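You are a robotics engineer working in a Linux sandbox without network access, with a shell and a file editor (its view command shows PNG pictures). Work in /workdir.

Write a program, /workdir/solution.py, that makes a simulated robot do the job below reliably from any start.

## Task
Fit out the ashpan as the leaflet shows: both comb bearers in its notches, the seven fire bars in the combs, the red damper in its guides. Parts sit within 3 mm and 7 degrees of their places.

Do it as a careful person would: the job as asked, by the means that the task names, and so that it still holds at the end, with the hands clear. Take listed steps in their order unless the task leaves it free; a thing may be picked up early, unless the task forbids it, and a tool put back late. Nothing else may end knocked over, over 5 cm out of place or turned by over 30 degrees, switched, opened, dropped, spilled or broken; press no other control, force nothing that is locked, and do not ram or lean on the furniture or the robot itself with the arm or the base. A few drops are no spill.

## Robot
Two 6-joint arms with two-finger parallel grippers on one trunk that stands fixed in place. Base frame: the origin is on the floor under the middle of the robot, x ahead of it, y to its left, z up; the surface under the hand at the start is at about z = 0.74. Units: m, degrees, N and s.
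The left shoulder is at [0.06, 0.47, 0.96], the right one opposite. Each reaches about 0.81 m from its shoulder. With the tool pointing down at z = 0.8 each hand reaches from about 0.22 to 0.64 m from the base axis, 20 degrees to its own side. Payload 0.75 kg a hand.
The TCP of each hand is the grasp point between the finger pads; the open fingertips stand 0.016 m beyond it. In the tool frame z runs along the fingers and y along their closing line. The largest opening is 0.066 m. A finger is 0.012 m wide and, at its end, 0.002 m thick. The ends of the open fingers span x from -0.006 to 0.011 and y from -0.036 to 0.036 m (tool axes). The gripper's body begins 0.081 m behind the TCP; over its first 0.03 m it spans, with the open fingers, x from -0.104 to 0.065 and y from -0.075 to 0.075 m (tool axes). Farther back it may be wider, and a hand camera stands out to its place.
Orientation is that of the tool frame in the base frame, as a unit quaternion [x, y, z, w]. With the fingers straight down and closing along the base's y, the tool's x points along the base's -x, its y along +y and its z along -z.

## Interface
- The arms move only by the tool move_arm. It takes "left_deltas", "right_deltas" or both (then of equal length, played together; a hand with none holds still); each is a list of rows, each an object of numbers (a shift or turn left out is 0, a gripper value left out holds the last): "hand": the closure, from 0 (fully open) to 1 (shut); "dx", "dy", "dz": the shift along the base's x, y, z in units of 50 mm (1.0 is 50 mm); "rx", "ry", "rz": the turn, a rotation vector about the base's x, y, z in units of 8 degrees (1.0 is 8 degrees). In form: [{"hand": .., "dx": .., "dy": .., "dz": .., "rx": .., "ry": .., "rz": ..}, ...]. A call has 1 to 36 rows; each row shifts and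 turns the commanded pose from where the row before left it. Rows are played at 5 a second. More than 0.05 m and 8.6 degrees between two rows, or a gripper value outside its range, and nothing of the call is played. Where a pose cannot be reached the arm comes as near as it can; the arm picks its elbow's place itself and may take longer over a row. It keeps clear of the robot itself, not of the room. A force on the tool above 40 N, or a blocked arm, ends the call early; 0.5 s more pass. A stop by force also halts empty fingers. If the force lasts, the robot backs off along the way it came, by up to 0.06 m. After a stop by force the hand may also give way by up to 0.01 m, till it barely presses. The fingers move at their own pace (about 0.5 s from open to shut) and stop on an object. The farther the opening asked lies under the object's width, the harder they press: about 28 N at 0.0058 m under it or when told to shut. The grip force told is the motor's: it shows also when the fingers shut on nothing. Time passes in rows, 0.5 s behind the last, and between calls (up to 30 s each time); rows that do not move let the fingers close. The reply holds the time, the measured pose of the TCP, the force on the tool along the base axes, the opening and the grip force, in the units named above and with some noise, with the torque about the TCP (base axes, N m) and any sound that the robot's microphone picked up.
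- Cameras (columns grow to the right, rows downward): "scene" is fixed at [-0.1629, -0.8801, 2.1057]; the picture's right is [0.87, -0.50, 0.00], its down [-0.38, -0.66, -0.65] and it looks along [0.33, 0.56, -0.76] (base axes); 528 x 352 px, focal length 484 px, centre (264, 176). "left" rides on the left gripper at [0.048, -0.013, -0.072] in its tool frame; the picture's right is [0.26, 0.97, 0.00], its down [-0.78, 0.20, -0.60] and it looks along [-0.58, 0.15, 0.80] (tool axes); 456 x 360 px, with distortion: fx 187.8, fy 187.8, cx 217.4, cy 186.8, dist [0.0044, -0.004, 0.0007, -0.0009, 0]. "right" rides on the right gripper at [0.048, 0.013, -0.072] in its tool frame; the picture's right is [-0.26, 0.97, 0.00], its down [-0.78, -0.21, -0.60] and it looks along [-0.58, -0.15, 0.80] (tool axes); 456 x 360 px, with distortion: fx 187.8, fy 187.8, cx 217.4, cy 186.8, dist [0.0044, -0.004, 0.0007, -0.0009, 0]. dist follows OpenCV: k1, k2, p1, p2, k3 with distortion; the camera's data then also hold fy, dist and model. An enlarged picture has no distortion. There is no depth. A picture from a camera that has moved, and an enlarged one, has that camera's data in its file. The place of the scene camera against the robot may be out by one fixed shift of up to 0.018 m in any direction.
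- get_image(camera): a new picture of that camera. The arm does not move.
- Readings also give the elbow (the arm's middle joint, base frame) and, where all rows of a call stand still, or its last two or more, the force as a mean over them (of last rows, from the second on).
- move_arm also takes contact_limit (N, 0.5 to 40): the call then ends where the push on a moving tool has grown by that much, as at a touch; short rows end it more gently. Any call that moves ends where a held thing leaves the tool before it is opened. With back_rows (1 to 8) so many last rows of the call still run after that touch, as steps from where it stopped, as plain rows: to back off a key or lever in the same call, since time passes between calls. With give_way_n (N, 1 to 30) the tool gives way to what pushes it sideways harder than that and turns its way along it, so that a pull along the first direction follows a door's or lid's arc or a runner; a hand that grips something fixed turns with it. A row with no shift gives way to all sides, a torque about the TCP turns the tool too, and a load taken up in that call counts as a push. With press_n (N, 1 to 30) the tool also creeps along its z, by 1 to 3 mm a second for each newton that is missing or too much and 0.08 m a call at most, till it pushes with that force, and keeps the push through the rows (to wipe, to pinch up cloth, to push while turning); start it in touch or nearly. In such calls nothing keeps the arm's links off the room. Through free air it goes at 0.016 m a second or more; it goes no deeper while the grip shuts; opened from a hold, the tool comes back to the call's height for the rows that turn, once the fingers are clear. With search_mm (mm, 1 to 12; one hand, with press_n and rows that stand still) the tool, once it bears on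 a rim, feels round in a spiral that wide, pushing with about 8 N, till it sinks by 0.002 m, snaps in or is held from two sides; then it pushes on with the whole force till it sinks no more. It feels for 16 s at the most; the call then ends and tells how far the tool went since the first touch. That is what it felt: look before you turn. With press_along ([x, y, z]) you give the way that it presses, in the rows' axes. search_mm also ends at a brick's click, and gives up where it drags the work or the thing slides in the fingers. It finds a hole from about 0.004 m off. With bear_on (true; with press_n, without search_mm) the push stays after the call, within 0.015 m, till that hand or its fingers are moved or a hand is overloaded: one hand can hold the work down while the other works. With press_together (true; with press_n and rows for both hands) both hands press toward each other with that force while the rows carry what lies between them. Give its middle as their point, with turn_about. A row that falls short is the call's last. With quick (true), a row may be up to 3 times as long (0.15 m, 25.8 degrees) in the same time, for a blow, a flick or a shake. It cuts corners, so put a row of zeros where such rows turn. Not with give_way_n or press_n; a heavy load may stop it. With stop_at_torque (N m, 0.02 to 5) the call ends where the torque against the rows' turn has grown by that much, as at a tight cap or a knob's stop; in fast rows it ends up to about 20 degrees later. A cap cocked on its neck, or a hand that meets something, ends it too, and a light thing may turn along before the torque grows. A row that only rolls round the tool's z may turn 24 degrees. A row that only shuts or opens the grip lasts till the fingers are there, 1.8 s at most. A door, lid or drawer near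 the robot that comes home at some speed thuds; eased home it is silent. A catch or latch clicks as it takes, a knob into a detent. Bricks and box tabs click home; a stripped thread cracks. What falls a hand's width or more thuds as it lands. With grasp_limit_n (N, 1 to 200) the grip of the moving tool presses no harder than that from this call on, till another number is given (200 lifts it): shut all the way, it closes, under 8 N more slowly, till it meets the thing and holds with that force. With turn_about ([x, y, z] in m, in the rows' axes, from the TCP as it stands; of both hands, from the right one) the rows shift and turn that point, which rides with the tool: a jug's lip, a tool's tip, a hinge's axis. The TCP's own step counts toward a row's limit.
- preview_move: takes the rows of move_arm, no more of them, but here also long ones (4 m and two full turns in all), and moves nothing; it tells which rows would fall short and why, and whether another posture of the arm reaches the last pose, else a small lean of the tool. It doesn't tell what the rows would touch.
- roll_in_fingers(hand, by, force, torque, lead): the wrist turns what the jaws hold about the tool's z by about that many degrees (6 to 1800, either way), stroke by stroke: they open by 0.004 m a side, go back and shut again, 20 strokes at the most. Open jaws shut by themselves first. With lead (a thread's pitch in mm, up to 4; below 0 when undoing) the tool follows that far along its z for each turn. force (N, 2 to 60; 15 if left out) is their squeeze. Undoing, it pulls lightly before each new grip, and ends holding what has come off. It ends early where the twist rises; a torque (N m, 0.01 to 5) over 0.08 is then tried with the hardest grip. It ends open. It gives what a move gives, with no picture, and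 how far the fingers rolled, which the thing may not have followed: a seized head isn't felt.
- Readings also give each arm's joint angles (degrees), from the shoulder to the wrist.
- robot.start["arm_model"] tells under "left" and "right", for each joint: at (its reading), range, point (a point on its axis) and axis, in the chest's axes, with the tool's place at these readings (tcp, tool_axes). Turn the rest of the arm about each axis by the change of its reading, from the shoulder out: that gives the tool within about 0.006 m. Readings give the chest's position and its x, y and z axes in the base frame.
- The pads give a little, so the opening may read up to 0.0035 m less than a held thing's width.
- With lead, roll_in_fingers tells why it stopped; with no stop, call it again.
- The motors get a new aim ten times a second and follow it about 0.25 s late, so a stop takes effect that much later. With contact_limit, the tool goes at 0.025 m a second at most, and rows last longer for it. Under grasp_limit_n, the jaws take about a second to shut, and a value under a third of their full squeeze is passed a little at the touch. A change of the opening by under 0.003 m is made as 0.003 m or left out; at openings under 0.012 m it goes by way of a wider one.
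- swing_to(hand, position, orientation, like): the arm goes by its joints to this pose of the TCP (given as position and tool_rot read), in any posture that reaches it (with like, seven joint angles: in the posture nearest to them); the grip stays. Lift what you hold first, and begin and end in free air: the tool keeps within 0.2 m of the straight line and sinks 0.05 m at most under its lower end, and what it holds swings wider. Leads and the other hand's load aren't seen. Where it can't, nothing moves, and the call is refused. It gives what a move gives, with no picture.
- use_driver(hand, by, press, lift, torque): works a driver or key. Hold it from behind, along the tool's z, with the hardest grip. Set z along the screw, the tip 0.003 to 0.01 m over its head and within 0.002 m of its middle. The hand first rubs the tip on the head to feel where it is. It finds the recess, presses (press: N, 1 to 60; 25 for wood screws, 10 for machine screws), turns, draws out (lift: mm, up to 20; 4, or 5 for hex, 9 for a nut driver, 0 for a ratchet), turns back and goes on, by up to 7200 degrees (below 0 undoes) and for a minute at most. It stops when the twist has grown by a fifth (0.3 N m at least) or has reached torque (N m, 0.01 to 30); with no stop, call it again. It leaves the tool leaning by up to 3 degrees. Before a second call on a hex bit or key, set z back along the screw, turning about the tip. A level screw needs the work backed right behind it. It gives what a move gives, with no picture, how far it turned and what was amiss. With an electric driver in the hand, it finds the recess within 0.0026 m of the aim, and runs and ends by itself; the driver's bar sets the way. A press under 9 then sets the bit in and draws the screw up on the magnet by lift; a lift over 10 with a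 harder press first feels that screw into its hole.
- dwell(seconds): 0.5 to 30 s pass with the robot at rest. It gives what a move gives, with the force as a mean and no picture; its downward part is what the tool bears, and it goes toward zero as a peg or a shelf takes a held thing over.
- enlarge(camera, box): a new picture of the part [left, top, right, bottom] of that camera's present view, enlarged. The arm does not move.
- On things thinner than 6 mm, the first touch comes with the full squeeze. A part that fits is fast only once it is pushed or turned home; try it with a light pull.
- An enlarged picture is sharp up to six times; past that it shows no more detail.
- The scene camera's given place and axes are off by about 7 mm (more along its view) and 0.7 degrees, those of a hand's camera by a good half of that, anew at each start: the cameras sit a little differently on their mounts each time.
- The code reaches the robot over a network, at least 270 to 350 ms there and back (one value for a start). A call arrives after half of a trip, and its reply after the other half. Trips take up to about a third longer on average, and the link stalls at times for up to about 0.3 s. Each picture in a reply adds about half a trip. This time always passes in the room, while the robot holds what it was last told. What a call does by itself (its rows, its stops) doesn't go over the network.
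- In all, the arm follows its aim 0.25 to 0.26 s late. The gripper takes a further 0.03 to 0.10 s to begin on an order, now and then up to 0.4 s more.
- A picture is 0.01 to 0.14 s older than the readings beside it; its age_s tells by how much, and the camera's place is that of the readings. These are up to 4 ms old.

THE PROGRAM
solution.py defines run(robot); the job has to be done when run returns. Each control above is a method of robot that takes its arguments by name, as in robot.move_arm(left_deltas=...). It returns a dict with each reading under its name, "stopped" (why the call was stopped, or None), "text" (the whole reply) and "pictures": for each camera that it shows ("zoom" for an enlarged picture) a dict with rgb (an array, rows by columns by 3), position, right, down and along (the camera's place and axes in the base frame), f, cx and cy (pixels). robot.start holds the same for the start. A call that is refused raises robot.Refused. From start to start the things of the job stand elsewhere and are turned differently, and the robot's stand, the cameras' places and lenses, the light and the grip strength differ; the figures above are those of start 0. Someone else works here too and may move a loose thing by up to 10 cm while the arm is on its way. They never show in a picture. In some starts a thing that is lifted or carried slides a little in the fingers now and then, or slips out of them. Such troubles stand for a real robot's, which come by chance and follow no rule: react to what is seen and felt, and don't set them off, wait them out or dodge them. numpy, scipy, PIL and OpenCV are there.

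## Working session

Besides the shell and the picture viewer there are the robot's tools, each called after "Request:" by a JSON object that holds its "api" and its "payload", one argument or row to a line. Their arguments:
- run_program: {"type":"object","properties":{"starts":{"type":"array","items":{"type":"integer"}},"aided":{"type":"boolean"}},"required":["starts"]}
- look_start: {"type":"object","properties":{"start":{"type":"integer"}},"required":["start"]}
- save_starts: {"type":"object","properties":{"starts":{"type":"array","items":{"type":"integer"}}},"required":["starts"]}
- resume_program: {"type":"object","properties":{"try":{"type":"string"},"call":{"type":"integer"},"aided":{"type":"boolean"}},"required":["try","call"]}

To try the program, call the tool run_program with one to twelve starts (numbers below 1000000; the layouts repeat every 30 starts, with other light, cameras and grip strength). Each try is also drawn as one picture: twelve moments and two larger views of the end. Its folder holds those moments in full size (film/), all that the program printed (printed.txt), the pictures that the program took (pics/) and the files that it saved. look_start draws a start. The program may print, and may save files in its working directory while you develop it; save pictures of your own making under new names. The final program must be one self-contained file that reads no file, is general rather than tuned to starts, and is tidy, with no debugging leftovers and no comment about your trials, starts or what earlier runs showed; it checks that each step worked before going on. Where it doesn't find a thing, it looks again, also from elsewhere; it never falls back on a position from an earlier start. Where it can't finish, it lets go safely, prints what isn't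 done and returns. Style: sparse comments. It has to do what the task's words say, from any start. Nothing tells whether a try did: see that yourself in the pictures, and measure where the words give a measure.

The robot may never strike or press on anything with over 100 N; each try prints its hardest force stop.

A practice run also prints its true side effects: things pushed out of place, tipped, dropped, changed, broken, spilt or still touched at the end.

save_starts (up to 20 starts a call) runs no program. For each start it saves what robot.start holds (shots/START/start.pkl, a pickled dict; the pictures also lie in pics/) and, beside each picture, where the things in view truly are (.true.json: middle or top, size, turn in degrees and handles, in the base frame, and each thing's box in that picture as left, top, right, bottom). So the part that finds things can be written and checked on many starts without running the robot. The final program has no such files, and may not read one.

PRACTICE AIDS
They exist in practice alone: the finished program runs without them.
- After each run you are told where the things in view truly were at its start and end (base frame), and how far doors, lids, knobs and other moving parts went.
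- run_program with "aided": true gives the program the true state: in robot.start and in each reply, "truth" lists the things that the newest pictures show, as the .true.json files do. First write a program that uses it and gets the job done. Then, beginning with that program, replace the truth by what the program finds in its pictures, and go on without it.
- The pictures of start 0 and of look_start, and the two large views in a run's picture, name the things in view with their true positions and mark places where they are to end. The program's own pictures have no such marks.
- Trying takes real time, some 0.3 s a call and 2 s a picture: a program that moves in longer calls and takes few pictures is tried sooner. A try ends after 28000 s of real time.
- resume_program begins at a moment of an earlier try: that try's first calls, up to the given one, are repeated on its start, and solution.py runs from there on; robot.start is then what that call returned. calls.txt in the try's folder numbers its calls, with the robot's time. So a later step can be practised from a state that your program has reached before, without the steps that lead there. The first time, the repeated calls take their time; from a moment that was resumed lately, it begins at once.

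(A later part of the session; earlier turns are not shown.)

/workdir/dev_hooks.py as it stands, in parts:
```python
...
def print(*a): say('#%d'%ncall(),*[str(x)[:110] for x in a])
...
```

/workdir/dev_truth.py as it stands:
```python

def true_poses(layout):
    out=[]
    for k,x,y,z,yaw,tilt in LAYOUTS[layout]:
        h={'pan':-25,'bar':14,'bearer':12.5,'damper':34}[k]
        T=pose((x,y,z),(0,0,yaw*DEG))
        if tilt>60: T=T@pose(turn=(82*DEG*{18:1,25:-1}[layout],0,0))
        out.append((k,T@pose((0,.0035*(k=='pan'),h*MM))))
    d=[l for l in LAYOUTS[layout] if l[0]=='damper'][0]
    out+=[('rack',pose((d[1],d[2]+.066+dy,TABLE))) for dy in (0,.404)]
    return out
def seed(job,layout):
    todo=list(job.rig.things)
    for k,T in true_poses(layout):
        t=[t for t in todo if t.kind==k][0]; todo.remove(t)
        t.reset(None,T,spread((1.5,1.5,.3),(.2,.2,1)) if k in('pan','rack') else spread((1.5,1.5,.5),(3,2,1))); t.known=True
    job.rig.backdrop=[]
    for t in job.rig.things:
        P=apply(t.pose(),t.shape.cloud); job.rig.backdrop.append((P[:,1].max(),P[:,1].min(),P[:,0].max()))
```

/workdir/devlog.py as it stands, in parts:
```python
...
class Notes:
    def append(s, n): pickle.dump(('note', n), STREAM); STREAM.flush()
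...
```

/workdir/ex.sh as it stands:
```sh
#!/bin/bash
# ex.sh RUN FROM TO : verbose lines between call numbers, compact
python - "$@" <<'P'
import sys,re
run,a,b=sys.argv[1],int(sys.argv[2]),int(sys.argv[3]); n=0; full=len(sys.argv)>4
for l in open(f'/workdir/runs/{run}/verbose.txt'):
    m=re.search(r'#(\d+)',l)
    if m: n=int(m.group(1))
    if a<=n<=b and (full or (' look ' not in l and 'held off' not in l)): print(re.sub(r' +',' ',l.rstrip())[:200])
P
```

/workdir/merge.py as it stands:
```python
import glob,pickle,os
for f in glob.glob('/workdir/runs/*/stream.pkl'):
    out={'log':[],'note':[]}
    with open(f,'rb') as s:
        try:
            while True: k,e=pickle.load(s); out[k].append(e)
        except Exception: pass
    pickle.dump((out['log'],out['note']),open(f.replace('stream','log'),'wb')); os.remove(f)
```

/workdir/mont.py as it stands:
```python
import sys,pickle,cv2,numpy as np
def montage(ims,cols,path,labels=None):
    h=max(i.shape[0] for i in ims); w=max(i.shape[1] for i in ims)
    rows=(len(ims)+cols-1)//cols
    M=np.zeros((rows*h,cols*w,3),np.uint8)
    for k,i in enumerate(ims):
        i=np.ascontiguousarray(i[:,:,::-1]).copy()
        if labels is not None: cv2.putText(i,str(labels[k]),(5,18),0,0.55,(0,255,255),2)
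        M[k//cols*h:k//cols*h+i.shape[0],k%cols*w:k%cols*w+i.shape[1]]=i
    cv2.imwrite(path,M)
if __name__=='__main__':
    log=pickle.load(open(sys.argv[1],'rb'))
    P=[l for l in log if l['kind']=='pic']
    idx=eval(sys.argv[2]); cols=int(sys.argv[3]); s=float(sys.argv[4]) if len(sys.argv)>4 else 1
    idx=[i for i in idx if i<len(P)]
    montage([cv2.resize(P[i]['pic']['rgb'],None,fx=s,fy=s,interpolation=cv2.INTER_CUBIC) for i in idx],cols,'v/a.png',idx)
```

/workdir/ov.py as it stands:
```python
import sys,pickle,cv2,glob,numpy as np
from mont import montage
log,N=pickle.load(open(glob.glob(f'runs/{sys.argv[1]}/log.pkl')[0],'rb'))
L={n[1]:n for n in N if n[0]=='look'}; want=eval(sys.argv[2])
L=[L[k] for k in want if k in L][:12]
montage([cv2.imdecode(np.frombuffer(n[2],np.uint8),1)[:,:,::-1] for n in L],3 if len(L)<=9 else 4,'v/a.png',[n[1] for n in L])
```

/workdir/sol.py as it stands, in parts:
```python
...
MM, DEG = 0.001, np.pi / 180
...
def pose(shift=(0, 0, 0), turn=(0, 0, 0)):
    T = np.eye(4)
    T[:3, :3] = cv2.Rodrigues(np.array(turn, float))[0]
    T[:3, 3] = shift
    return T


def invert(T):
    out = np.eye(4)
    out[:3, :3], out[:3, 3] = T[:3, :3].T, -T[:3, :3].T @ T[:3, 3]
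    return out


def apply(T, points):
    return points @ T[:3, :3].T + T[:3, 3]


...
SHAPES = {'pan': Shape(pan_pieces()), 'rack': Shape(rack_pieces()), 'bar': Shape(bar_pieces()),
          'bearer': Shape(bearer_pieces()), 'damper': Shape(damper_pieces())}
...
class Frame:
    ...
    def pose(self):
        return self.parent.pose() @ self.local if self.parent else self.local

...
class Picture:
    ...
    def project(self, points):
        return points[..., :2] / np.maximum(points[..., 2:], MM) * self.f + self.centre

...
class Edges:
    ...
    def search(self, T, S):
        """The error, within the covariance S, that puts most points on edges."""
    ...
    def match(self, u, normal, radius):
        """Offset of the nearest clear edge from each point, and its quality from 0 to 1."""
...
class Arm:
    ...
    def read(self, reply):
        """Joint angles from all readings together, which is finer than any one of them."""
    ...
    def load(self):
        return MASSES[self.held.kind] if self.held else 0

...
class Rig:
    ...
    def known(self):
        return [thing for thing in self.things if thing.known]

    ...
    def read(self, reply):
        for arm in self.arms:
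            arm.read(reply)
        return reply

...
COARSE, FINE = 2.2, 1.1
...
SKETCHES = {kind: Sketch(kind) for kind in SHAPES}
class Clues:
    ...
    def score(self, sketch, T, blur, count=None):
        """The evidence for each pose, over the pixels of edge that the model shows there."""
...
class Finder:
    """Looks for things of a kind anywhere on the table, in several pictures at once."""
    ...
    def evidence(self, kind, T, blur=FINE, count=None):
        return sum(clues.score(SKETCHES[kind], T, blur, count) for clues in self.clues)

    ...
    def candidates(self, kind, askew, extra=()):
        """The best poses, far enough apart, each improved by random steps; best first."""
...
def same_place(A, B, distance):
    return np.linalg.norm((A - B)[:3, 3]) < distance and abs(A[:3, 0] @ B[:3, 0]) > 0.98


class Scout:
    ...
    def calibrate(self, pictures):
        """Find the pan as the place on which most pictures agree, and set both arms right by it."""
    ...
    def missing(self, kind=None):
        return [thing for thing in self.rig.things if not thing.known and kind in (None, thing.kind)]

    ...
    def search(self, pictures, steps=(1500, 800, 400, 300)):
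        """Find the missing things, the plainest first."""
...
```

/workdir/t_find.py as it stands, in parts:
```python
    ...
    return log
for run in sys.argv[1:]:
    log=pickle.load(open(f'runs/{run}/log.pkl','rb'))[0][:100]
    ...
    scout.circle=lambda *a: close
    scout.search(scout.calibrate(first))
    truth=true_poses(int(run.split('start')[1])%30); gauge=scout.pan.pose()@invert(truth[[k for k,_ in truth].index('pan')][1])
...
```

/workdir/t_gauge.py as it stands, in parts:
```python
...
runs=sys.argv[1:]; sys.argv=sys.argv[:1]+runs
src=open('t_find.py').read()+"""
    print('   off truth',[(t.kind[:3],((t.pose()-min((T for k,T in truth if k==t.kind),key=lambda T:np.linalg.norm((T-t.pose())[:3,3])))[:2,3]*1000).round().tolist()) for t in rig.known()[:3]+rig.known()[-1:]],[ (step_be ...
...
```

Request:
{"api": "run_program", "payload": {
  "starts": [91,85,72,73,76,77,79,80]
}}

```text
start 91: the program ran to its end; ended at 588 s after 316 calls; force stops 0; side effects: none; picture: runs/024_start91/film.png
truly, at the start (base frame, m): ashpan middle [0.36, 0.028, 0.765], turned -83.0 degrees; comb bearer middle [0.345, -0.157, 0.775], turned 0.0 degrees; comb bearer middle [0.345, -0.19, 0.775], turned 0.0 degrees; fire bar middle [0.213, 0.371, 0.754], turned -74.0 degrees; fire bar middle [0.345, 0.28, 0.764], turned 0.0 degrees; fire bar middle [0.345, 0.247, 0.764], turned 0.0 degrees; fire bar middle [0.345, 0.214, 0.764], turned 0.0 degrees; fire bar middle [0.345, 0.181, 0.764], turned 0.0 degrees; fire bar middle [0.345, -0.091, 0.764], turned 0.0 degrees; fire bar middle [0.345, -0.124, 0.764], turned 0.0 degrees; damper slide middle [0.345, -0.223, 0.782], turned 0.0 degrees; firegrate leaflet middle [0.706, 0.151, 0.873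], turned -91.0 degrees
truly, at the end (base frame, m): ashpan middle [0.36, 0.029, 0.765], turned -83.0 degrees; comb bearer middle [0.299, 0.022, 0.782], turned -83.0 degrees; comb bearer middle [0.428, 0.038, 0.782], turned -83.0 degrees; fire bar middle [0.213, 0.371, 0.754], turned -74.0 degrees; fire bar middle [0.364, 0.031, 0.788], turned -173.0 degrees; fire bar middle [0.362, 0.052, 0.788], turned -173.0 degrees; fire bar middle [0.356, 0.093, 0.788], turned -173.0 degrees; fire bar middle [0.358, 0.072, 0.788], turned -173.0 degrees; fire bar middle [0.365, 0.01, 0.788], turned -173.0 degrees; fire bar middle [0.369, -0.011, 0.788], turned -173.0 degrees; damper slide middle [0.345, -0.223, 0.782], turned 0.0 degrees; scrap tray middle [0.525, 0.62, 0.754], turned -90.0 degrees; firegrate leaflet middle [0.706, 0.151, 0.873], turned -91.0 degrees
#291 Looking again: no bar is in sight
#296 Looking again: the right arm fell short
#299 Looking again: the right arm fell short
#302 Looking again: the right arm fell short
#305 Looking again: the right arm fell short
#308 Looking again: the right arm fell short
#311 Looking again: the right arm fell short
#314 Looking again: the right arm fell short
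#316 Not done: fire bar 7, damper

start 85: the program ran to its end; ended at 836 s after 446 calls; force stops 1, the hardest at 40 N; side effects: none; picture: runs/024_start85/film.png
truly, at the start (base frame, m): ashpan middle [0.412, -0.001, 0.765], turned 96.0 degrees; comb bearer middle [0.395, -0.207, 0.775], turned 0.0 degrees; comb bearer middle [0.395, -0.24, 0.775], turned 0.0 degrees; fire bar middle [0.436, 0.368, 0.754], turned 173.0 degrees; fire bar middle [0.395, 0.23, 0.764], turned 0.0 degrees; fire bar middle [0.395, 0.197, 0.764], turned 0.0 degrees; fire bar middle [0.395, 0.164, 0.764], turned 0.0 degrees; fire bar middle [0.395, 0.131, 0.764], turned 0.0 degrees; fire bar middle [0.373, -0.113, 0.744], turned 1.0 degrees; fire bar middle [0.395, -0.174, 0.764], turned 0.0 degrees; damper slide middle [0.395, -0.273, 0.782], turned 0.0 degrees; firegrate leaflet middle [0.706, 0.077, 0.873], turned -101.0 degrees
truly, at the end (base frame, m): ashpan middle [0.412, -0.002, 0.765], turned 96.0 degrees; comb bearer middle [0.344, -0.009, 0.782], turned -85.0 degrees; comb bearer middle [0.474, 0.004, 0.782], turned -84.0 degrees; fire bar middle [0.405, 0.039, 0.788], turned 6.0 degrees; fire bar middle [0.407, 0.018, 0.788], turned -174.0 degrees; fire bar middle [0.408, -0.003, 0.788], turned -174.0 degrees; fire bar middle [0.412, -0.024, 0.788], turned -174.0 degrees; fire bar middle [0.414, -0.045, 0.788], turned 6.0 degrees; fire bar middle [0.403, 0.06, 0.788], turned -174.0 degrees; fire bar middle [0.416, -0.066, 0.788], turned -174.0 degrees; damper slide middle [0.501, 0.007, 0.778], turned -84.0 degrees; scrap tray middle [0.575, 0.57, 0.754], turned -90.0 degrees
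DRAG #285 bar5 right [ 375. -115.  744.] [-83.  -0.   1.] at [-20.  -5. -13.] by [-72.   3.   0.]
#296 Looking again: stopped in row 16 (right hand): the force on the tool passed its limit at 40 N (the readings are from after th
DRAG #318 bar5 right [ 371. -112.  744.] [-82.  -0.   0.] at [-20.  -5. -13.] by [-64.   3.   0.]
#446 All parts are in their places.

start 72: the program ran to its end; ended at 648 s after 360 calls; force stops 0; side effects: none; picture: runs/024_start72/film.png
truly, at the start (base frame, m): ashpan middle [0.358, -0.007, 0.765], turned -80.0 degrees; comb bearer middle [0.395, -0.207, 0.775], turned 0.0 degrees; comb bearer middle [0.395, -0.24, 0.775], turned 0.0 degrees; fire bar middle [0.445, 0.338, 0.754], turned 113.0 degrees; fire bar middle [0.395, 0.23, 0.764], turned 0.0 degrees; fire bar middle [0.395, 0.197, 0.764], turned 0.0 degrees; fire bar middle [0.395, 0.164, 0.764], turned 0.0 degrees; fire bar middle [0.395, 0.131, 0.764], turned 0.0 degrees; fire bar middle [0.395, -0.141, 0.764], turned 0.0 degrees; fire bar middle [0.395, -0.174, 0.764], turned 0.0 degrees; damper slide middle [0.395, -0.273, 0.782], turned 0.0 degrees; firegrate leaflet middle [0.702, -0.022, 0.873], turned -107.0 degrees
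truly, at the end (base frame, m): ashpan middle [0.358, -0.007, 0.765], turned -80.0 degrees; comb bearer middle [0.425, 0.004, 0.782], turned -80.0 degrees; comb bearer middle [0.297, -0.017, 0.782], turned -80.0 degrees; fire bar middle [0.354, 0.036, 0.788], turned 9.0 degrees; fire bar middle [0.351, 0.056, 0.788], turned -171.0 degrees; fire bar middle [0.362, -0.006, 0.788], turned -171.0 degrees; fire bar middle [0.366, -0.026, 0.788], turned -171.0 degrees; fire bar middle [0.358, 0.015, 0.788], turned 9.0 degrees; fire bar middle [0.368, -0.047, 0.788], turned -171.0 degrees; fire bar middle [0.373, -0.068, 0.788], turned -170.0 degrees; damper slide middle [0.269, -0.022, 0.778], turned -80.0 degrees; scrap tray middle [0.575, 0.57, 0.754], turned -90.0 degrees
#360 All parts are in their places.

start 73: the program ran to its end; ended at 631 s after 374 calls; force stops 0; side effects: none; picture: runs/024_start73/film.png
truly, at the start (base frame, m): ashpan middle [0.489, -0.005, 0.765], turned 21.0 degrees; comb bearer middle [0.395, -0.207, 0.775], turned 0.0 degrees; comb bearer middle [0.395, -0.24, 0.775], turned 0.0 degrees; fire bar middle [0.461, 0.365, 0.754], turned -35.0 degrees; fire bar middle [0.395, 0.23, 0.764], turned 0.0 degrees; fire bar middle [0.395, 0.197, 0.764], turned 0.0 degrees; fire bar middle [0.395, 0.164, 0.764], turned 0.0 degrees; fire bar middle [0.395, 0.131, 0.764], turned 0.0 degrees; fire bar middle [0.395, -0.141, 0.764], turned 0.0 degrees; fire bar middle [0.395, -0.174, 0.764], turned 0.0 degrees; damper slide middle [0.395, -0.273, 0.782], turned 0.0 degrees
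truly, at the end (base frame, m): ashpan middle [0.489, -0.005, 0.765], turned 21.0 degrees; comb bearer middle [0.51, -0.063, 0.782], turned -159.0 degrees; comb bearer middle [0.464, 0.059, 0.782], turned -160.0 degrees; fire bar middle [0.547, 0.02, 0.788], turned 111.0 degrees; fire bar middle [0.526, 0.013, 0.788], turned 111.0 degrees; fire bar middle [0.506, 0.005, 0.788], turned 111.0 degrees; fire bar middle [0.467, -0.01, 0.788], turned 111.0 degrees; fire bar middle [0.487, -0.002, 0.788], turned -69.0 degrees; fire bar middle [0.428, -0.023, 0.788], turned 110.0 degrees; fire bar middle [0.447, -0.016, 0.788], turned -69.0 degrees; damper slide middle [0.521, -0.09, 0.778], turned -160.0 degrees; scrap tray middle [0.575, 0.57, 0.754], turned -90.0 degrees
#374 All parts are in their places.

start 76: the program ran to its end; ended at 818 s after 461 calls; force stops 0; side effects: none; picture: runs/024_start76/film.png
truly, at the start (base frame, m): ashpan middle [0.385, -0.002, 0.765], turned -6.0 degrees; comb bearer middle [0.395, -0.207, 0.775], turned 0.0 degrees; comb bearer middle [0.395, -0.24, 0.775], turned 0.0 degrees; fire bar middle [0.395, 0.263, 0.764], turned 0.0 degrees; fire bar middle [0.395, 0.23, 0.764], turned 0.0 degrees; fire bar middle [0.395, 0.197, 0.764], turned 0.0 degrees; fire bar middle [0.395, 0.164, 0.764], turned 0.0 degrees; fire bar middle [0.476, 0.381, 0.754], turned 48.0 degrees; fire bar middle [0.395, -0.141, 0.764], turned 0.0 degrees; fire bar middle [0.434, -0.307, 0.754], turned 175.0 degrees; damper slide middle [0.395, -0.273, 0.782], turned 0.0 degrees
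truly, at the end (base frame, m): ashpan middle [0.385, -0.002, 0.765], turned -6.0 degrees; comb bearer middle [0.379, -0.064, 0.782], turned 174.0 degrees; comb bearer middle [0.392, 0.066, 0.782], turned 174.0 degrees; fire bar middle [0.385, 0.001, 0.788], turned 84.0 degrees; fire bar middle [0.365, 0.003, 0.788], turned 84.0 degrees; fire bar middle [0.343, 0.005, 0.788], turned 85.0 degrees; fire bar middle [0.406, -0.001, 0.788], turned 84.0 degrees; fire bar middle [0.323, 0.008, 0.788], turned 84.0 degrees; fire bar middle [0.427, -0.003, 0.788], turned -96.0 degrees; fire bar middle [0.448, -0.005, 0.788], turned 84.0 degrees; damper slide middle [0.375, -0.092, 0.778], turned 174.0 degrees; scrap tray middle [0.575, 0.57, 0.754], turned -90.0 degrees
#161 Looking again: a part has slipped from the fingers
#461 All parts are in their places.

start 77: the program ran to its end; ended at 648 s after 382 calls; force stops 0; side effects: none; picture: runs/024_start77/film.png
truly, at the start (base frame, m): ashpan middle [0.477, 0.013, 0.765], turned -83.0 degrees; comb bearer middle [0.471, -0.109, 0.752], turned -2.0 degrees; comb bearer middle [0.445, -0.24, 0.775], turned 0.0 degrees; fire bar middle [0.621, 0.288, 0.754], turned -136.0 degrees; fire bar middle [0.445, 0.23, 0.764], turned 0.0 degrees; fire bar middle [0.445, 0.197, 0.764], turned 0.0 degrees; fire bar middle [0.445, 0.164, 0.764], turned 0.0 degrees; fire bar middle [0.445, 0.131, 0.764], turned 0.0 degrees; fire bar middle [0.445, -0.141, 0.764], turned 0.0 degrees; fire bar middle [0.445, -0.174, 0.764], turned 0.0 degrees; damper slide middle [0.445, -0.273, 0.782], turned 0.0 degrees
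truly, at the end (base frame, m): ashpan middle [0.477, 0.013, 0.765], turned -83.0 degrees; comb bearer middle [0.545, 0.022, 0.782], turned -83.0 degrees; comb bearer middle [0.416, 0.007, 0.782], turned -84.0 degrees; fire bar middle [0.481, 0.015, 0.788], turned -174.0 degrees; fire bar middle [0.484, -0.006, 0.788], turned -173.0 degrees; fire bar middle [0.478, 0.036, 0.788], turned -173.0 degrees; fire bar middle [0.473, 0.077, 0.788], turned 6.0 degrees; fire bar middle [0.475, 0.057, 0.788], turned 7.0 degrees; fire bar middle [0.488, -0.048, 0.788], turned 7.0 degrees; fire bar middle [0.484, -0.027, 0.788], turned 7.0 degrees; damper slide middle [0.388, 0.003, 0.778], turned -84.0 degrees; scrap tray middle [0.625, 0.57, 0.754], turned -90.0 degrees
#382 All parts are in their places.

start 79: the program ran to its end; ended at 646 s after 361 calls; force stops 0; side effects: none; picture: runs/024_start79/film.png
truly, at the start (base frame, m): ashpan middle [0.431, 0.102, 0.765], turned -100.0 degrees; comb bearer middle [0.395, -0.107, 0.775], turned 0.0 degrees; comb bearer middle [0.395, -0.14, 0.775], turned 0.0 degrees; fire bar middle [0.395, 0.363, 0.764], turned 0.0 degrees; fire bar middle [0.395, 0.33, 0.764], turned 0.0 degrees; fire bar middle [0.461, 0.453, 0.754], turned 156.0 degrees; fire bar middle [0.395, 0.264, 0.764], turned 0.0 degrees; fire bar middle [0.395, 0.231, 0.764], turned 0.0 degrees; fire bar middle [0.395, -0.041, 0.764], turned 0.0 degrees; fire bar middle [0.395, -0.074, 0.764], turned 0.0 degrees; damper slide middle [0.395, -0.173, 0.782], turned 0.0 degrees
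truly, at the end (base frame, m): ashpan middle [0.431, 0.102, 0.765], turned -100.0 degrees; comb bearer middle [0.499, 0.091, 0.782], turned 80.0 degrees; comb bearer middle [0.371, 0.113, 0.782], turned 80.0 degrees; fire bar middle [0.439, 0.123, 0.788], turned 170.0 degrees; fire bar middle [0.432, 0.082, 0.788], turned 170.0 degrees; fire bar middle [0.447, 0.164, 0.788], turned -10.0 degrees; fire bar middle [0.442, 0.144, 0.788], turned 170.0 degrees; fire bar middle [0.435, 0.103, 0.788], turned 170.0 degrees; fire bar middle [0.428, 0.06, 0.788], turned -10.0 degrees; fire bar middle [0.425, 0.039, 0.788], turned -10.0 degrees; damper slide middle [0.343, 0.118, 0.778], turned -100.0 degrees; scrap tray middle [0.575, 0.67, 0.754], turned -90.0 degrees
#361 All parts are in their places.

start 80: the program ran to its end; ended at 659 s after 379 calls; force stops 0; side effects: none; picture: runs/024_start80/film.png
truly, at the start (base frame, m): ashpan middle [0.418, 0.038, 0.765], turned -73.0 degrees; comb bearer middle [0.445, -0.157, 0.775], turned 0.0 degrees; comb bearer middle [0.445, -0.19, 0.775], turned 0.0 degrees; fire bar middle [0.315, 0.35, 0.754], turned 79.0 degrees; fire bar middle [0.593, 0.36, 0.754], turned -2.0 degrees; fire bar middle [0.445, 0.247, 0.764], turned 0.0 degrees; fire bar middle [0.445, 0.214, 0.764], turned 0.0 degrees; fire bar middle [0.445, 0.181, 0.764], turned 0.0 degrees; fire bar middle [0.445, -0.091, 0.764], turned 0.0 degrees; fire bar middle [0.445, -0.124, 0.764], turned 0.0 degrees; damper slide middle [0.445, -0.223, 0.782], turned 0.0 degrees
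truly, at the end (base frame, m): ashpan middle [0.418, 0.038, 0.765], turned -73.0 degrees; comb bearer middle [0.36, 0.021, 0.782], turned 107.0 degrees; comb bearer middle [0.484, 0.058, 0.782], turned 107.0 degrees; fire bar middle [0.408, 0.08, 0.788], turned 17.0 degrees; fire bar middle [0.402, 0.1, 0.788], turned 17.0 degrees; fire bar middle [0.421, 0.04, 0.788], turned -163.0 degrees; fire bar middle [0.415, 0.06, 0.788], turned -163.0 degrees; fire bar middle [0.428, 0.02, 0.788], turned -163.0 degrees; fire bar middle [0.44, -0.021, 0.788], turned 17.0 degrees; fire bar middle [0.434, 0.0, 0.788], turned 17.0 degrees; damper slide middle [0.334, 0.011, 0.778], turned -73.0 degrees; scrap tray middle [0.625, 0.62, 0.754], turned -90.0 degrees
#379 All parts are in their places.
```

```bash
cd /workdir; python merge.py; grep -n "adopt\|review\|searched\|!!" runs/024_start91/verbose.txt | cut -c1-200 | head -40; python - <<'E'
import pickle,numpy as np
log=pickle.load(open('runs/024_start91/log.pkl','rb'))[0]
for i in range(291,300):
    n,k,r=log[i]; print(i,n,{a:(len(b) if isinstance(b,list) and isinstance(b[0],dict) else b) for a,b in k.items()}, r['text'][:420].replace('\n',' | ') if isinstance(r,dict) else r, r.get('right_joint angles') if isinstance(r,dict) else '')
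E
./ex.sh 024_start85 283 345
```

```text
50:  adopt 1500 bea3 [ 343. -189.  775.] [ 0.  0. -0.]
51:  adopt 1500 bar5 [344. -90. 764.] [ 0.  0. -0.]
52:  adopt 1500 bar6 [ 344. -123.  764.] [  0.   0. 180.]
53:  adopt 1500 bar7 [346. 215. 764.] [  0.   0. 180.]
54:  adopt 1500 bar8 [346. 248. 764.] [ 0.  0. -1.]
55:  adopt 1500 bar9 [346. 282. 763.] [  0.   0. 180.]
56:  adopt 1500 bar10 [345. 182. 764.] [ 0.  0. -0.]
57:  adopt 1500 dam12 [ 342. -222.  782.] [ 0.  0. -0.]
58:  adopt 1500 rac1 [346. 249. 754.] [ 0.  0. -0.]
59:  adopt 1500 rac2 [ 343. -155.  754.] [ 0.  0. -0.]
60:  review bea3:0.65 bar5:0.88 bar6:0.87 bar7:0.89 bar8:0.90 bar9:0.90 bar10:0.80 dam12:0.49 rac1:0.58 rac2:0.53
61:  adopt 800 bea4 [ 343. -156.  774.] [-0. -0. -0.]
62:  review bea4:0.66
63:  adopt 400 bar11 [ 163. -357.  781.] [-117.   -5.  -88.]
64:  review bar11:0.44
65:  adopt 300 bar11 [ 164. -356.  782.] [-121.   -5.  -88.]
66:  review bar11:0.42
67:  searched; missing ['bar'] cpu 104 mem 474
350:!! #291 Looking again: no bar is in sight
355:!! #296 Looking again: the right arm fell short
358:!! #299 Looking again: the right arm fell short
361:!! #302 Looking again: the right arm fell short
364:!! #305 Looking again: the right arm fell short
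367:!! #308 Looking again: the right arm fell short
370:!! #311 Looking again: the right arm fell short
373:!! #314 Looking again: the right arm fell short
376:!! #316 Not done: fire bar 7, damper
291 get_image {'camera': 'right'} taken None
292 move_arm {'right_deltas': 27} time: 531.4 | left_position: [0.345, 0.1458, 0.9795] | left_tool_rot: [0.56, 0.73, -0.264, 0.289] | left_contact_force: [-0.1, -0.2, 0.5] | left_torque: [0.0, -0.01, 0.0] | left_finger_gap: 0.0405 | left_grasp_force: 0.1 | left_joint angles: [35.1, -1.1, 0.0, 119.5, 54.0, 38.8, -76.8] | left_elbow: [0.1041, 0.439, 1.2609] | right_position: [0.3991, -0.4104, 1.0133] | right_tool_rot: [-0.085, 0.995, 0.005, 0.045] | right_contact_force: [3. [9.9, -5.4, 0.0, 105.4, 0.0, 74.9, 0.1]
293 move_arm {'left_deltas': 1} time: 532.7 | left_position: [0.3448, 0.1452, 0.9799] | left_tool_rot: [0.561, 0.729, -0.266, 0.289] | left_contact_force: [1.2, 0.3, 0.4] | left_mean force: [-0.26, -0.14, 0.86] | left_torque: [0.04, 0.01, -0.05] | left_finger_gap: 0.066 | left_grasp_force: 0.0 | left_joint angles: [35.1, -1.1, 0.0, 119.5, 54.4, 38.8, -77.2] | left_elbow: [0.1041, 0.439, 1.2609] | right_position: [0.3989, -0.4106, 1.0133] | right_tool_rot: [-0.084, 0.995 [9.9, -5.5, 0.0, 105.5, 0.0, 74.9, 0.2]
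294 move_arm {'left_deltas': 13} time: 536.2 | left_position: [0.4005, 0.4099, 1.0148] | left_tool_rot: [0.085, 0.995, -0.005, 0.048] | left_contact_force: [-1.1, 0.0, -1.3] | left_torque: [-0.01, -0.04, -0.01] | left_finger_gap: 0.066 | left_grasp_force: 0.1 | left_joint angles: [10.0, -5.5, 0.0, 105.2, 0.0, 74.8, 0.1] | left_elbow: [0.0899, 0.465, 1.2639] | right_position: [0.3986, -0.4107, 1.0132] | right_tool_rot: [-0.084, 0.996, 0.004, 0.044] | right_contact_force:  [9.9, -5.5, 0.0, 105.5, 0.0, 74.9, 0.3]
295 move_arm {'right_deltas': 1} time: 537.5 | left_position: [0.4007, 0.4101, 1.0153] | left_tool_rot: [0.085, 0.995, -0.004, 0.049] | left_contact_force: [-0.2, 0.4, -1.1] | left_mean force: [0.16, -0.25, -1.6] | left_torque: [-0.04, -0.01, -0.01] | left_finger_gap: 0.066 | left_grasp_force: 0.1 | left_joint angles: [9.9, -5.5, 0.0, 105.1, 0.0, 74.8, 0.1] | left_elbow: [0.0899, 0.465, 1.2639] | right_position: [0.3987, -0.4108, 1.0131] | right_tool_rot: [-0.084, 0.995, [9.9, -5.5, 0.0, 105.6, 0.0, 74.9, 0.3]
296 move_arm {'right_deltas': 12} time: 540.5 | left_position: [0.4011, 0.4104, 1.016] | left_tool_rot: [0.084, 0.995, -0.004, 0.049] | left_contact_force: [-0.2, -0.6, -2.1] | left_torque: [-0.03, -0.02, -0.02] | left_finger_gap: 0.066 | left_grasp_force: 0.0 | left_joint angles: [9.9, -5.5, 0.0, 105.0, 0.0, 74.8, 0.1] | left_elbow: [0.0899, 0.465, 1.2639] | right_position: [0.1582, -0.4395, 0.9419] | right_tool_rot: [-0.592, 0.79, 0.103, 0.123] | right_contact_force: [0 [-20.2, -53.6, 0.0, 154.1, 18.4, 82.1, -96.9]
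297 swing_to {'hand': 'right', 'position': [0.16071912010217498, -0.4391518186852128, 0.9449099878012247], 'orientation': [-0.5922694476795236, 0.7892730604470976, 0.10146451293232117, 0.12637203018576265], 'like': [-20.28211712359507, -53.368283221029046, 0.0, 153.51406195120632, 18.72620657086351, 82.27694434585132, -96.98557777258908]} time: 541.6 | left_position: [0.4012, 0.4104, 1.0163] | left_tool_rot: [0.084, 0.995, -0.004, 0.049] | left_contact_force: [0.0, 0.1, 0.2] | left_torque: [0.0, -0.01, -0.04] | left_finger_gap: 0.066 | left_grasp_force: 0.1 | left_joint angles: [9.9, -5.5, 0.0, 105.0, 0.0, 74.8, 0.1] | left_elbow: [0.0899, 0.465, 1.2639] | right_position: [0.1578, -0.4392, 0.9411] | right_tool_rot: [-0.591, 0.79, 0.104, 0.122] | right_contact_force: [-1.4, [-20.2, -53.4, 0.0, 154.2, 18.4, 82.1, -96.9]
298 move_arm {'right_deltas': 11} time: 544.7 | left_position: [0.4014, 0.4104, 1.0167] | left_tool_rot: [0.084, 0.995, -0.004, 0.05] | left_contact_force: [0.0, 0.0, -1.4] | left_torque: [-0.05, -0.02, -0.03] | left_finger_gap: 0.066 | left_grasp_force: 0.1 | left_joint angles: [9.9, -5.5, 0.0, 104.9, 0.0, 74.8, 0.1] | left_elbow: [0.0899, 0.465, 1.2639] | right_position: [0.4029, -0.4104, 1.0114] | right_tool_rot: [-0.089, 0.995, 0.004, 0.044] | right_contact_force: [-2 [9.8, -4.6, 0.0, 104.9, 0.1, 74.7, -0.5]
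299 move_arm {'right_deltas': 12} time: 547.7 | left_position: [0.4016, 0.4104, 1.0172] | left_tool_rot: [0.084, 0.995, -0.004, 0.051] | left_contact_force: [0.1, -0.6, -0.4] | left_torque: [-0.04, -0.02, -0.01] | left_finger_gap: 0.066 | left_grasp_force: 0.0 | left_joint angles: [9.9, -5.6, 0.0, 104.9, 0.0, 74.8, 0.2] | left_elbow: [0.0899, 0.465, 1.2639] | right_position: [0.1573, -0.4381, 0.9437] | right_tool_rot: [-0.596, 0.786, 0.106, 0.126] | right_contact_force: [ [-20.6, -53.8, 0.0, 153.9, 18.8, 83.0, -97.8]
 #283 gap l 40.0 -> 40.2 0.1 t 513.8
 SEATED fire bar 6 [ 0.46 -0.25 0.2 -2.04 -0.01 0.11] doubt [0.23 0.16 0.2 0.86 0.19 0.14]
!! DRAG #285 bar5 right [ 375. -115. 744.] [-83. -0. 1.] at [-20. -5. -13.] by [-72. 3. 0.]
 #287 gap r 30.0 -> 30.0 0.1 t 528.6
 #290 gap r 0.0 -> 0.0 24.0 t 533.1
 #291 reach r z 35.8 miss [-1.61 -0.5 -0.19] F [-1.1 -2.4 1.8] gap 0.0
 #292 reach r z 22.8 miss [-0.45 0.11 2.81] F [-3.8 -4. 6.4] gap 0.0
 #293 reach r z 20.8 miss [0.48 0.98 4.77] F [-3.1 -3.6 8.2] gap 0.0
 #294 reach r z 18.8 miss [0.62 1.01 6.8 ] F [-3.5 -4. 12.6] gap 0.0
 #295 reach r z 16.8 miss [0.81 1.24 8.79] F [-3.4 -5. 15.4] gap 0.0
!! #296 Looking again: stopped in row 16 (right hand): the force on the tool passed its limit at 40 N (the readings are from after th
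BACK_OFF #296 left
BACK_OFF #296 right
 #297 gap r 12.5 -> 10.9 0.0 t 547.5
 #299 reach r z 88.1 miss [-1.22 -0.73 -1.81] F [ 2.7 3. -2. ] gap 12.1
 #301 gap l 66.0 -> 65.9 0.0 t 556.5
 #309 gap r 66.0 -> 65.9 0.0 t 574.8
 review pan0:0.80 rac1:0.65 rac2:0.64 bea3:0.67 bea4:0.61 bar5:0.88 bar6:0.83 bar7:0.79 bar8:0.86 bar9:0.91 bar10:0.87 bar11:0.79 dam12:0.53
 searched; missing [] cpu 99 mem 475
 stock rac2 [ 397. -208. 754.] [ 0. 0. 180.] bar5 [ 371. -112. 744.] [-82. -0. 0.]
!! DRAG #318 bar5 right [ 371. -112. 744.] [-82. -0. 0.] at [-20. -5. -13.] by [-64. 3. 0.]
 #319 gap r 30.0 -> 30.0 0.1 t 597.6
 #322 gap r 0.0 -> 0.0 25.6 t 605.5
 #323 reach r z 36.0 miss [-2.71 -1.77 -1.98] F [-1.7 -2.3 1.8] gap 0.0
 #324 reach r z 23.0 miss [0.53 0.63 2.66] F [-3.3 -3. 4.6] gap 0.0
 #325 reach r z 21.0 miss [1.34 1.32 4.69] F [-3.5 -3.3 7.2] gap 0.0
 #326 reach r z 19.0 miss [2. 2.19 6.47] F [-2.9 -3.5 9.1] gap 0.0
 #327 reach r z 17.0 miss [2.7 3.28 8.6 ] F [-3.9 -4.8 13.3] gap 0.0
 #328 reach r z 17.0 miss [11.55 0.85 7.99] F [ 4.8 -0.1 4.4] gap 0.0
 #329 reach r z 17.0 miss [9.4 2.22 7.69] F [5.4 1. 4.6] gap 0.0
 #330 reach r z 24.7 miss [-0.26 0.07 -0.03] F [-0.9 0.4 1.9] gap 0.0
 #331 reach r z 84.7 miss [ 0.04 0.02 -0.29] F [ 0.5 -0.3 -2.2] gap 0.0
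BACK_OFF #331 left
BACK_OFF #331 right
 #343 gap r 66.0 -> 65.9 0.0 t 649.3
```

```bash
cd /workdir && python - <<'E'
import pickle,numpy as np,re
log=pickle.load(open('runs/024_start91/log.pkl','rb'))[0]
t=log[296][2]['text']; print([l for l in t.split('\n') if not re.match(r'(left|right|chest|time)[_ :]',l)])
log=pickle.load(open('runs/024_start85/log.pkl','rb'))[0]
for i in (295,296):
    t=log[i][2]['text']; print([l for l in t.split('\n') if not re.match(r'(left|chest)[_ :]',l)])
print(len(log[296][1]['right_deltas']),np.round([[r.get(k,0) for k in ('dx','dy','dz')] for r in log[296][1]['right_deltas']],2).T*50)
E
python ov.py 024_start91 "[34,37,40,43,46,49,52,55,58]"; ls runs/024_start85/film | head -20
```

```text
[]
['time: 542.3', 'right_position: [0.3556, -0.1154, 0.7668]', 'right_tool_rot: [0.833, -0.536, -0.123, -0.059]', 'right_contact_force: [-3.4, -5.0, 15.4]', 'right_torque: [-0.16, 0.08, 0.01]', 'right_finger_gap: 0.0', 'right_grasp_force: 24.3', 'right_joint angles: [43.6, 37.0, 0.0, 96.0, 21.6, 45.8, -85.9]', 'right_elbow: [0.2249, -0.3129, 1.1641]', "right joints allow a turn about the tool's z of: [260.0, -90.0]"]
['time: 546.2', 'right_position: [0.3413, -0.1202, 0.7683]', 'right_tool_rot: [0.811, -0.567, -0.097, -0.107]', 'right_contact_force: [2.6, 2.3, -0.8]', 'right_torque: [0.01, -0.08, 0.03]', 'right_finger_gap: 0.0', 'right_grasp_force: 0.1', 'right_joint angles: [45.5, 32.2, 0.0, 105.7, 23.4, 34.0, -83.3]', 'right_elbow: [0.2071, -0.32, 1.1821]', "right joints allow a turn about the tool's z of: [260.0, -90.0]", 'stops so far: 1, the hardest at 40 N', 'stopped in row 16 (right hand): the force on the tool passed its limit at 40 N (the readings are from after the stop); the commanded pose is now the measured one']
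16 [[ 1.5 -2.5 -4.5 -6.  -6.  -6.  -6.  -6.  -6.  -6.  -6.  -6.  -6.  -4.
  -1.5  0. ]
 [ 2.5 -2.   4.5  0.   0.   0.   0.   0.   0.   0.   0.   0.   0.   0.
   0.   0. ]
 [ 7.  -7.  10.  -0.5 -0.5 -0.5 -0.  -0.  -0.  -0.  -0.  -0.  -0.  -0.
  -0.   0. ]]
00_0s.png
01_28s.png
02_56s.png
03_101s.png
04_160s.png
05_202s.png
06_255s.png
07_319s.png
08_401s.png
09_561s.png
10_712s.png
11_836s.png
```

```bash
cd /workdir && python - <<'E'
import pickle,numpy as np,cv2
from mont import montage
log=pickle.load(open('runs/024_start91/log.pkl','rb'))[0]
ims=[];names=[]
for i,(n,k,r) in enumerate(log[:62]):
    if n=='get_image' and k['camera']=='left': ims.append(cv2.imdecode(np.frombuffer(r['pictures']['left']['rgb'],np.uint8),1)); names.append(i)
montage(ims[:9],3,'v/a.png',names[:9])
E
```

```text
(no output)
```

View /workdir/v/a.png

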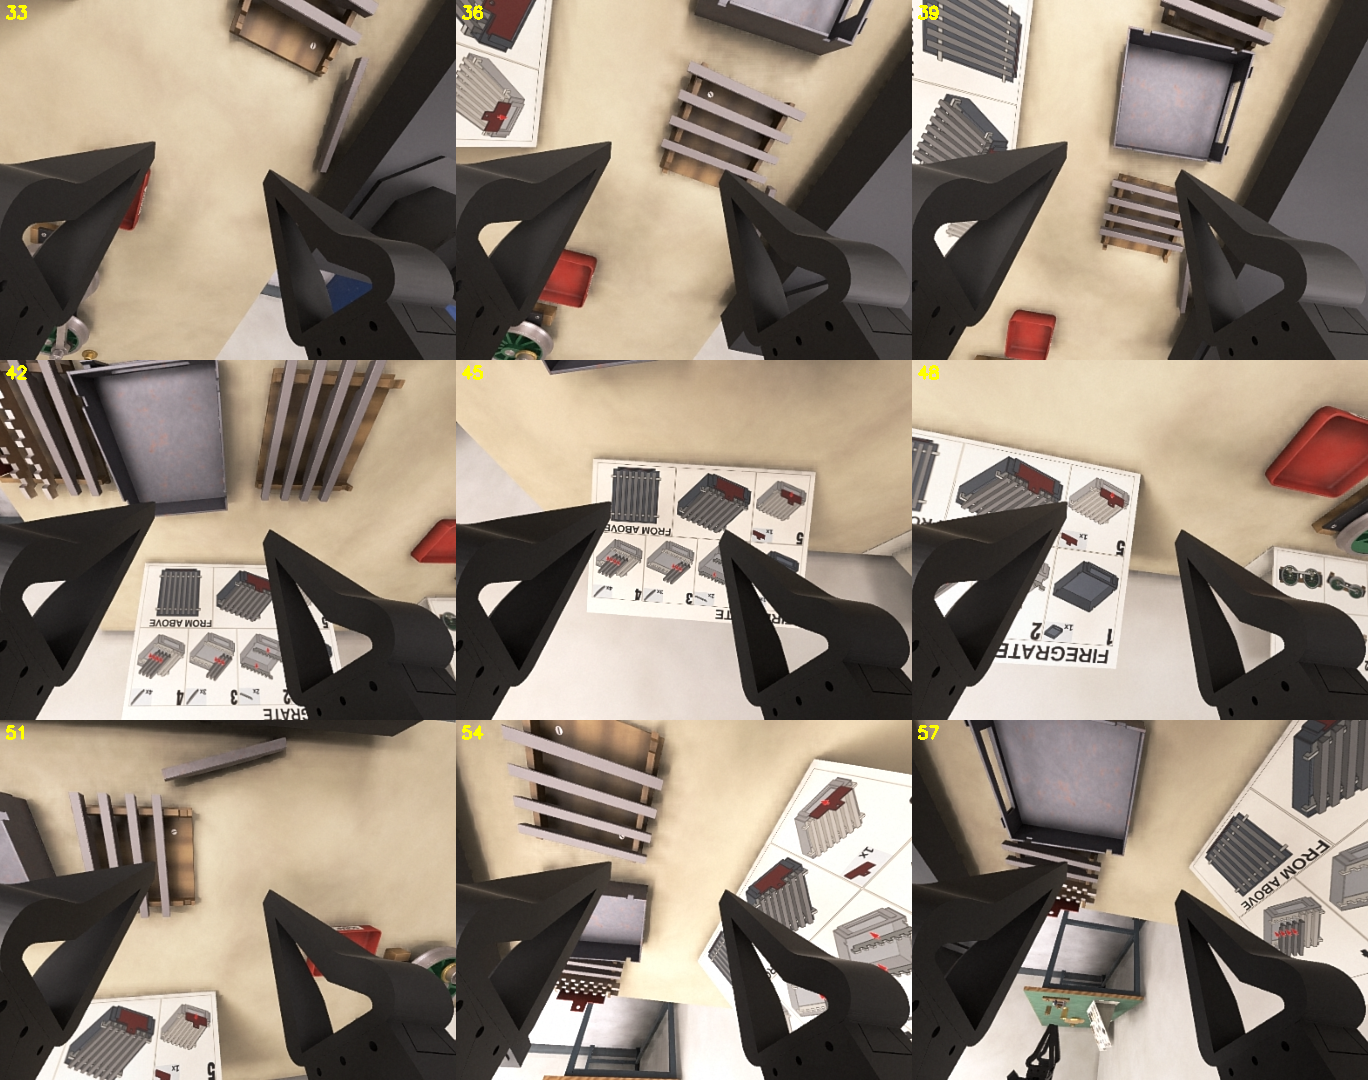

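```bash
cd /workdir && python - <<'E'
import pickle,numpy as np,re
log=pickle.load(open('runs/024_start91/log.pkl','rb'))[0]
t=log[296][2]['text']; print([l for l in t.split('\n') if 'reach' in l])
E
cat > t_why.py <<'E'
import sys; RUN=sys.argv[1]; KIND=sys.argv[2]; IDX=int(sys.argv[3]); sys.argv=sys.argv[:1]
src=open('t_find.py').read().replace("for run in sys.argv[1:]:","for run in [RUN]:").replace("scout.search(scout.calibrate(first))","allp=scout.calibrate(first); scout.search(allp,(1500,))").split("    truth=")[0]
exec(src)
truth=true_poses(int(RUN.split('start')[1])%30); gauge=scout.pan.pose()@invert(truth[[k for k,_ in truth].index('pan')][1])
print('missing',[t.kind for t in scout.missing()])
T=[gauge@T for k,T in truth if k==KIND][IDX]
f=Finder(allp,[t for t in rig.known() if not same_place(t.pose(),T,0.01)])
c=f.candidates(KIND,False,[T]*6)
best=max((U for U in c if same_place(U,T,0.012)),key=lambda U:f.evidence(KIND,U[None])[0],default=T)
print('true',f.evidence(KIND,T[None]).round(),'best',f.evidence(KIND,best[None]).round(),(best-T)[:3,3]/MM)
for blur,cnt in ((FINE,None),(COARSE,None),(COARSE,40)): print({i:int(s) for i,cl in enumerate(f.clues) for s in cl.score(SKETCHES[KIND],best[None],blur,cnt) if s})
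for k in range(4):
    c=f.candidates(KIND,False); print([int(e) for e,U in zip(f.evidence(KIND,c),c) if same_place(U,T,0.012)],f.evidence(KIND,c)[:5].round())
ims=[]
for p,cl in zip(allp,f.clues):
    if cl.score(SKETCHES[KIND],best[None],FINE)[0]:
        im=p.rgb.copy(); bad=cl.odds[FINE][SKETCHES[KIND].layer]<0; im[~bad]=im[~bad]*0.7+np.array([0,0,76])
        for u in p.project(apply(invert(cl.camera)@best,SHAPES[KIND].cloud[::2])).astype(int):
            if (u>=0).all() and (u<p.size).all(): im[u[1],u[0]]=(0,255,0)
        ims.append(im)
from mont import montage
montage(ims[:9],3,'v/a.png')
E
python t_why.py 024_start91 bar 0
```

```text
["right hand out of reach, approached as far as the arm can: row 10 (row 10: the arm would meet the robot's body; short by 0.012 m and 4.0 degrees)"]
missing ['bar']
true [84.] best [431.] [-0.1 -0.1 -1. ]
{18: -107, 19: 24, 20: -7, 22: -72, 30: 187, 31: 410, 32: -3}
{18: -184, 19: -4, 20: -2, 21: -2, 22: -88, 30: 76, 31: 186, 32: -21}
{18: -59, 19: -4, 20: -5, 21: -2, 22: -29, 30: 15, 31: 35, 32: -10}
[] [27. 23. 22. 14.  8.]
[372] [373.   8.   6.   6.   0.]
[421] [421.  25.  19.   8.   1.]
[393] [394.  18.   5.   3.  -3.]
```

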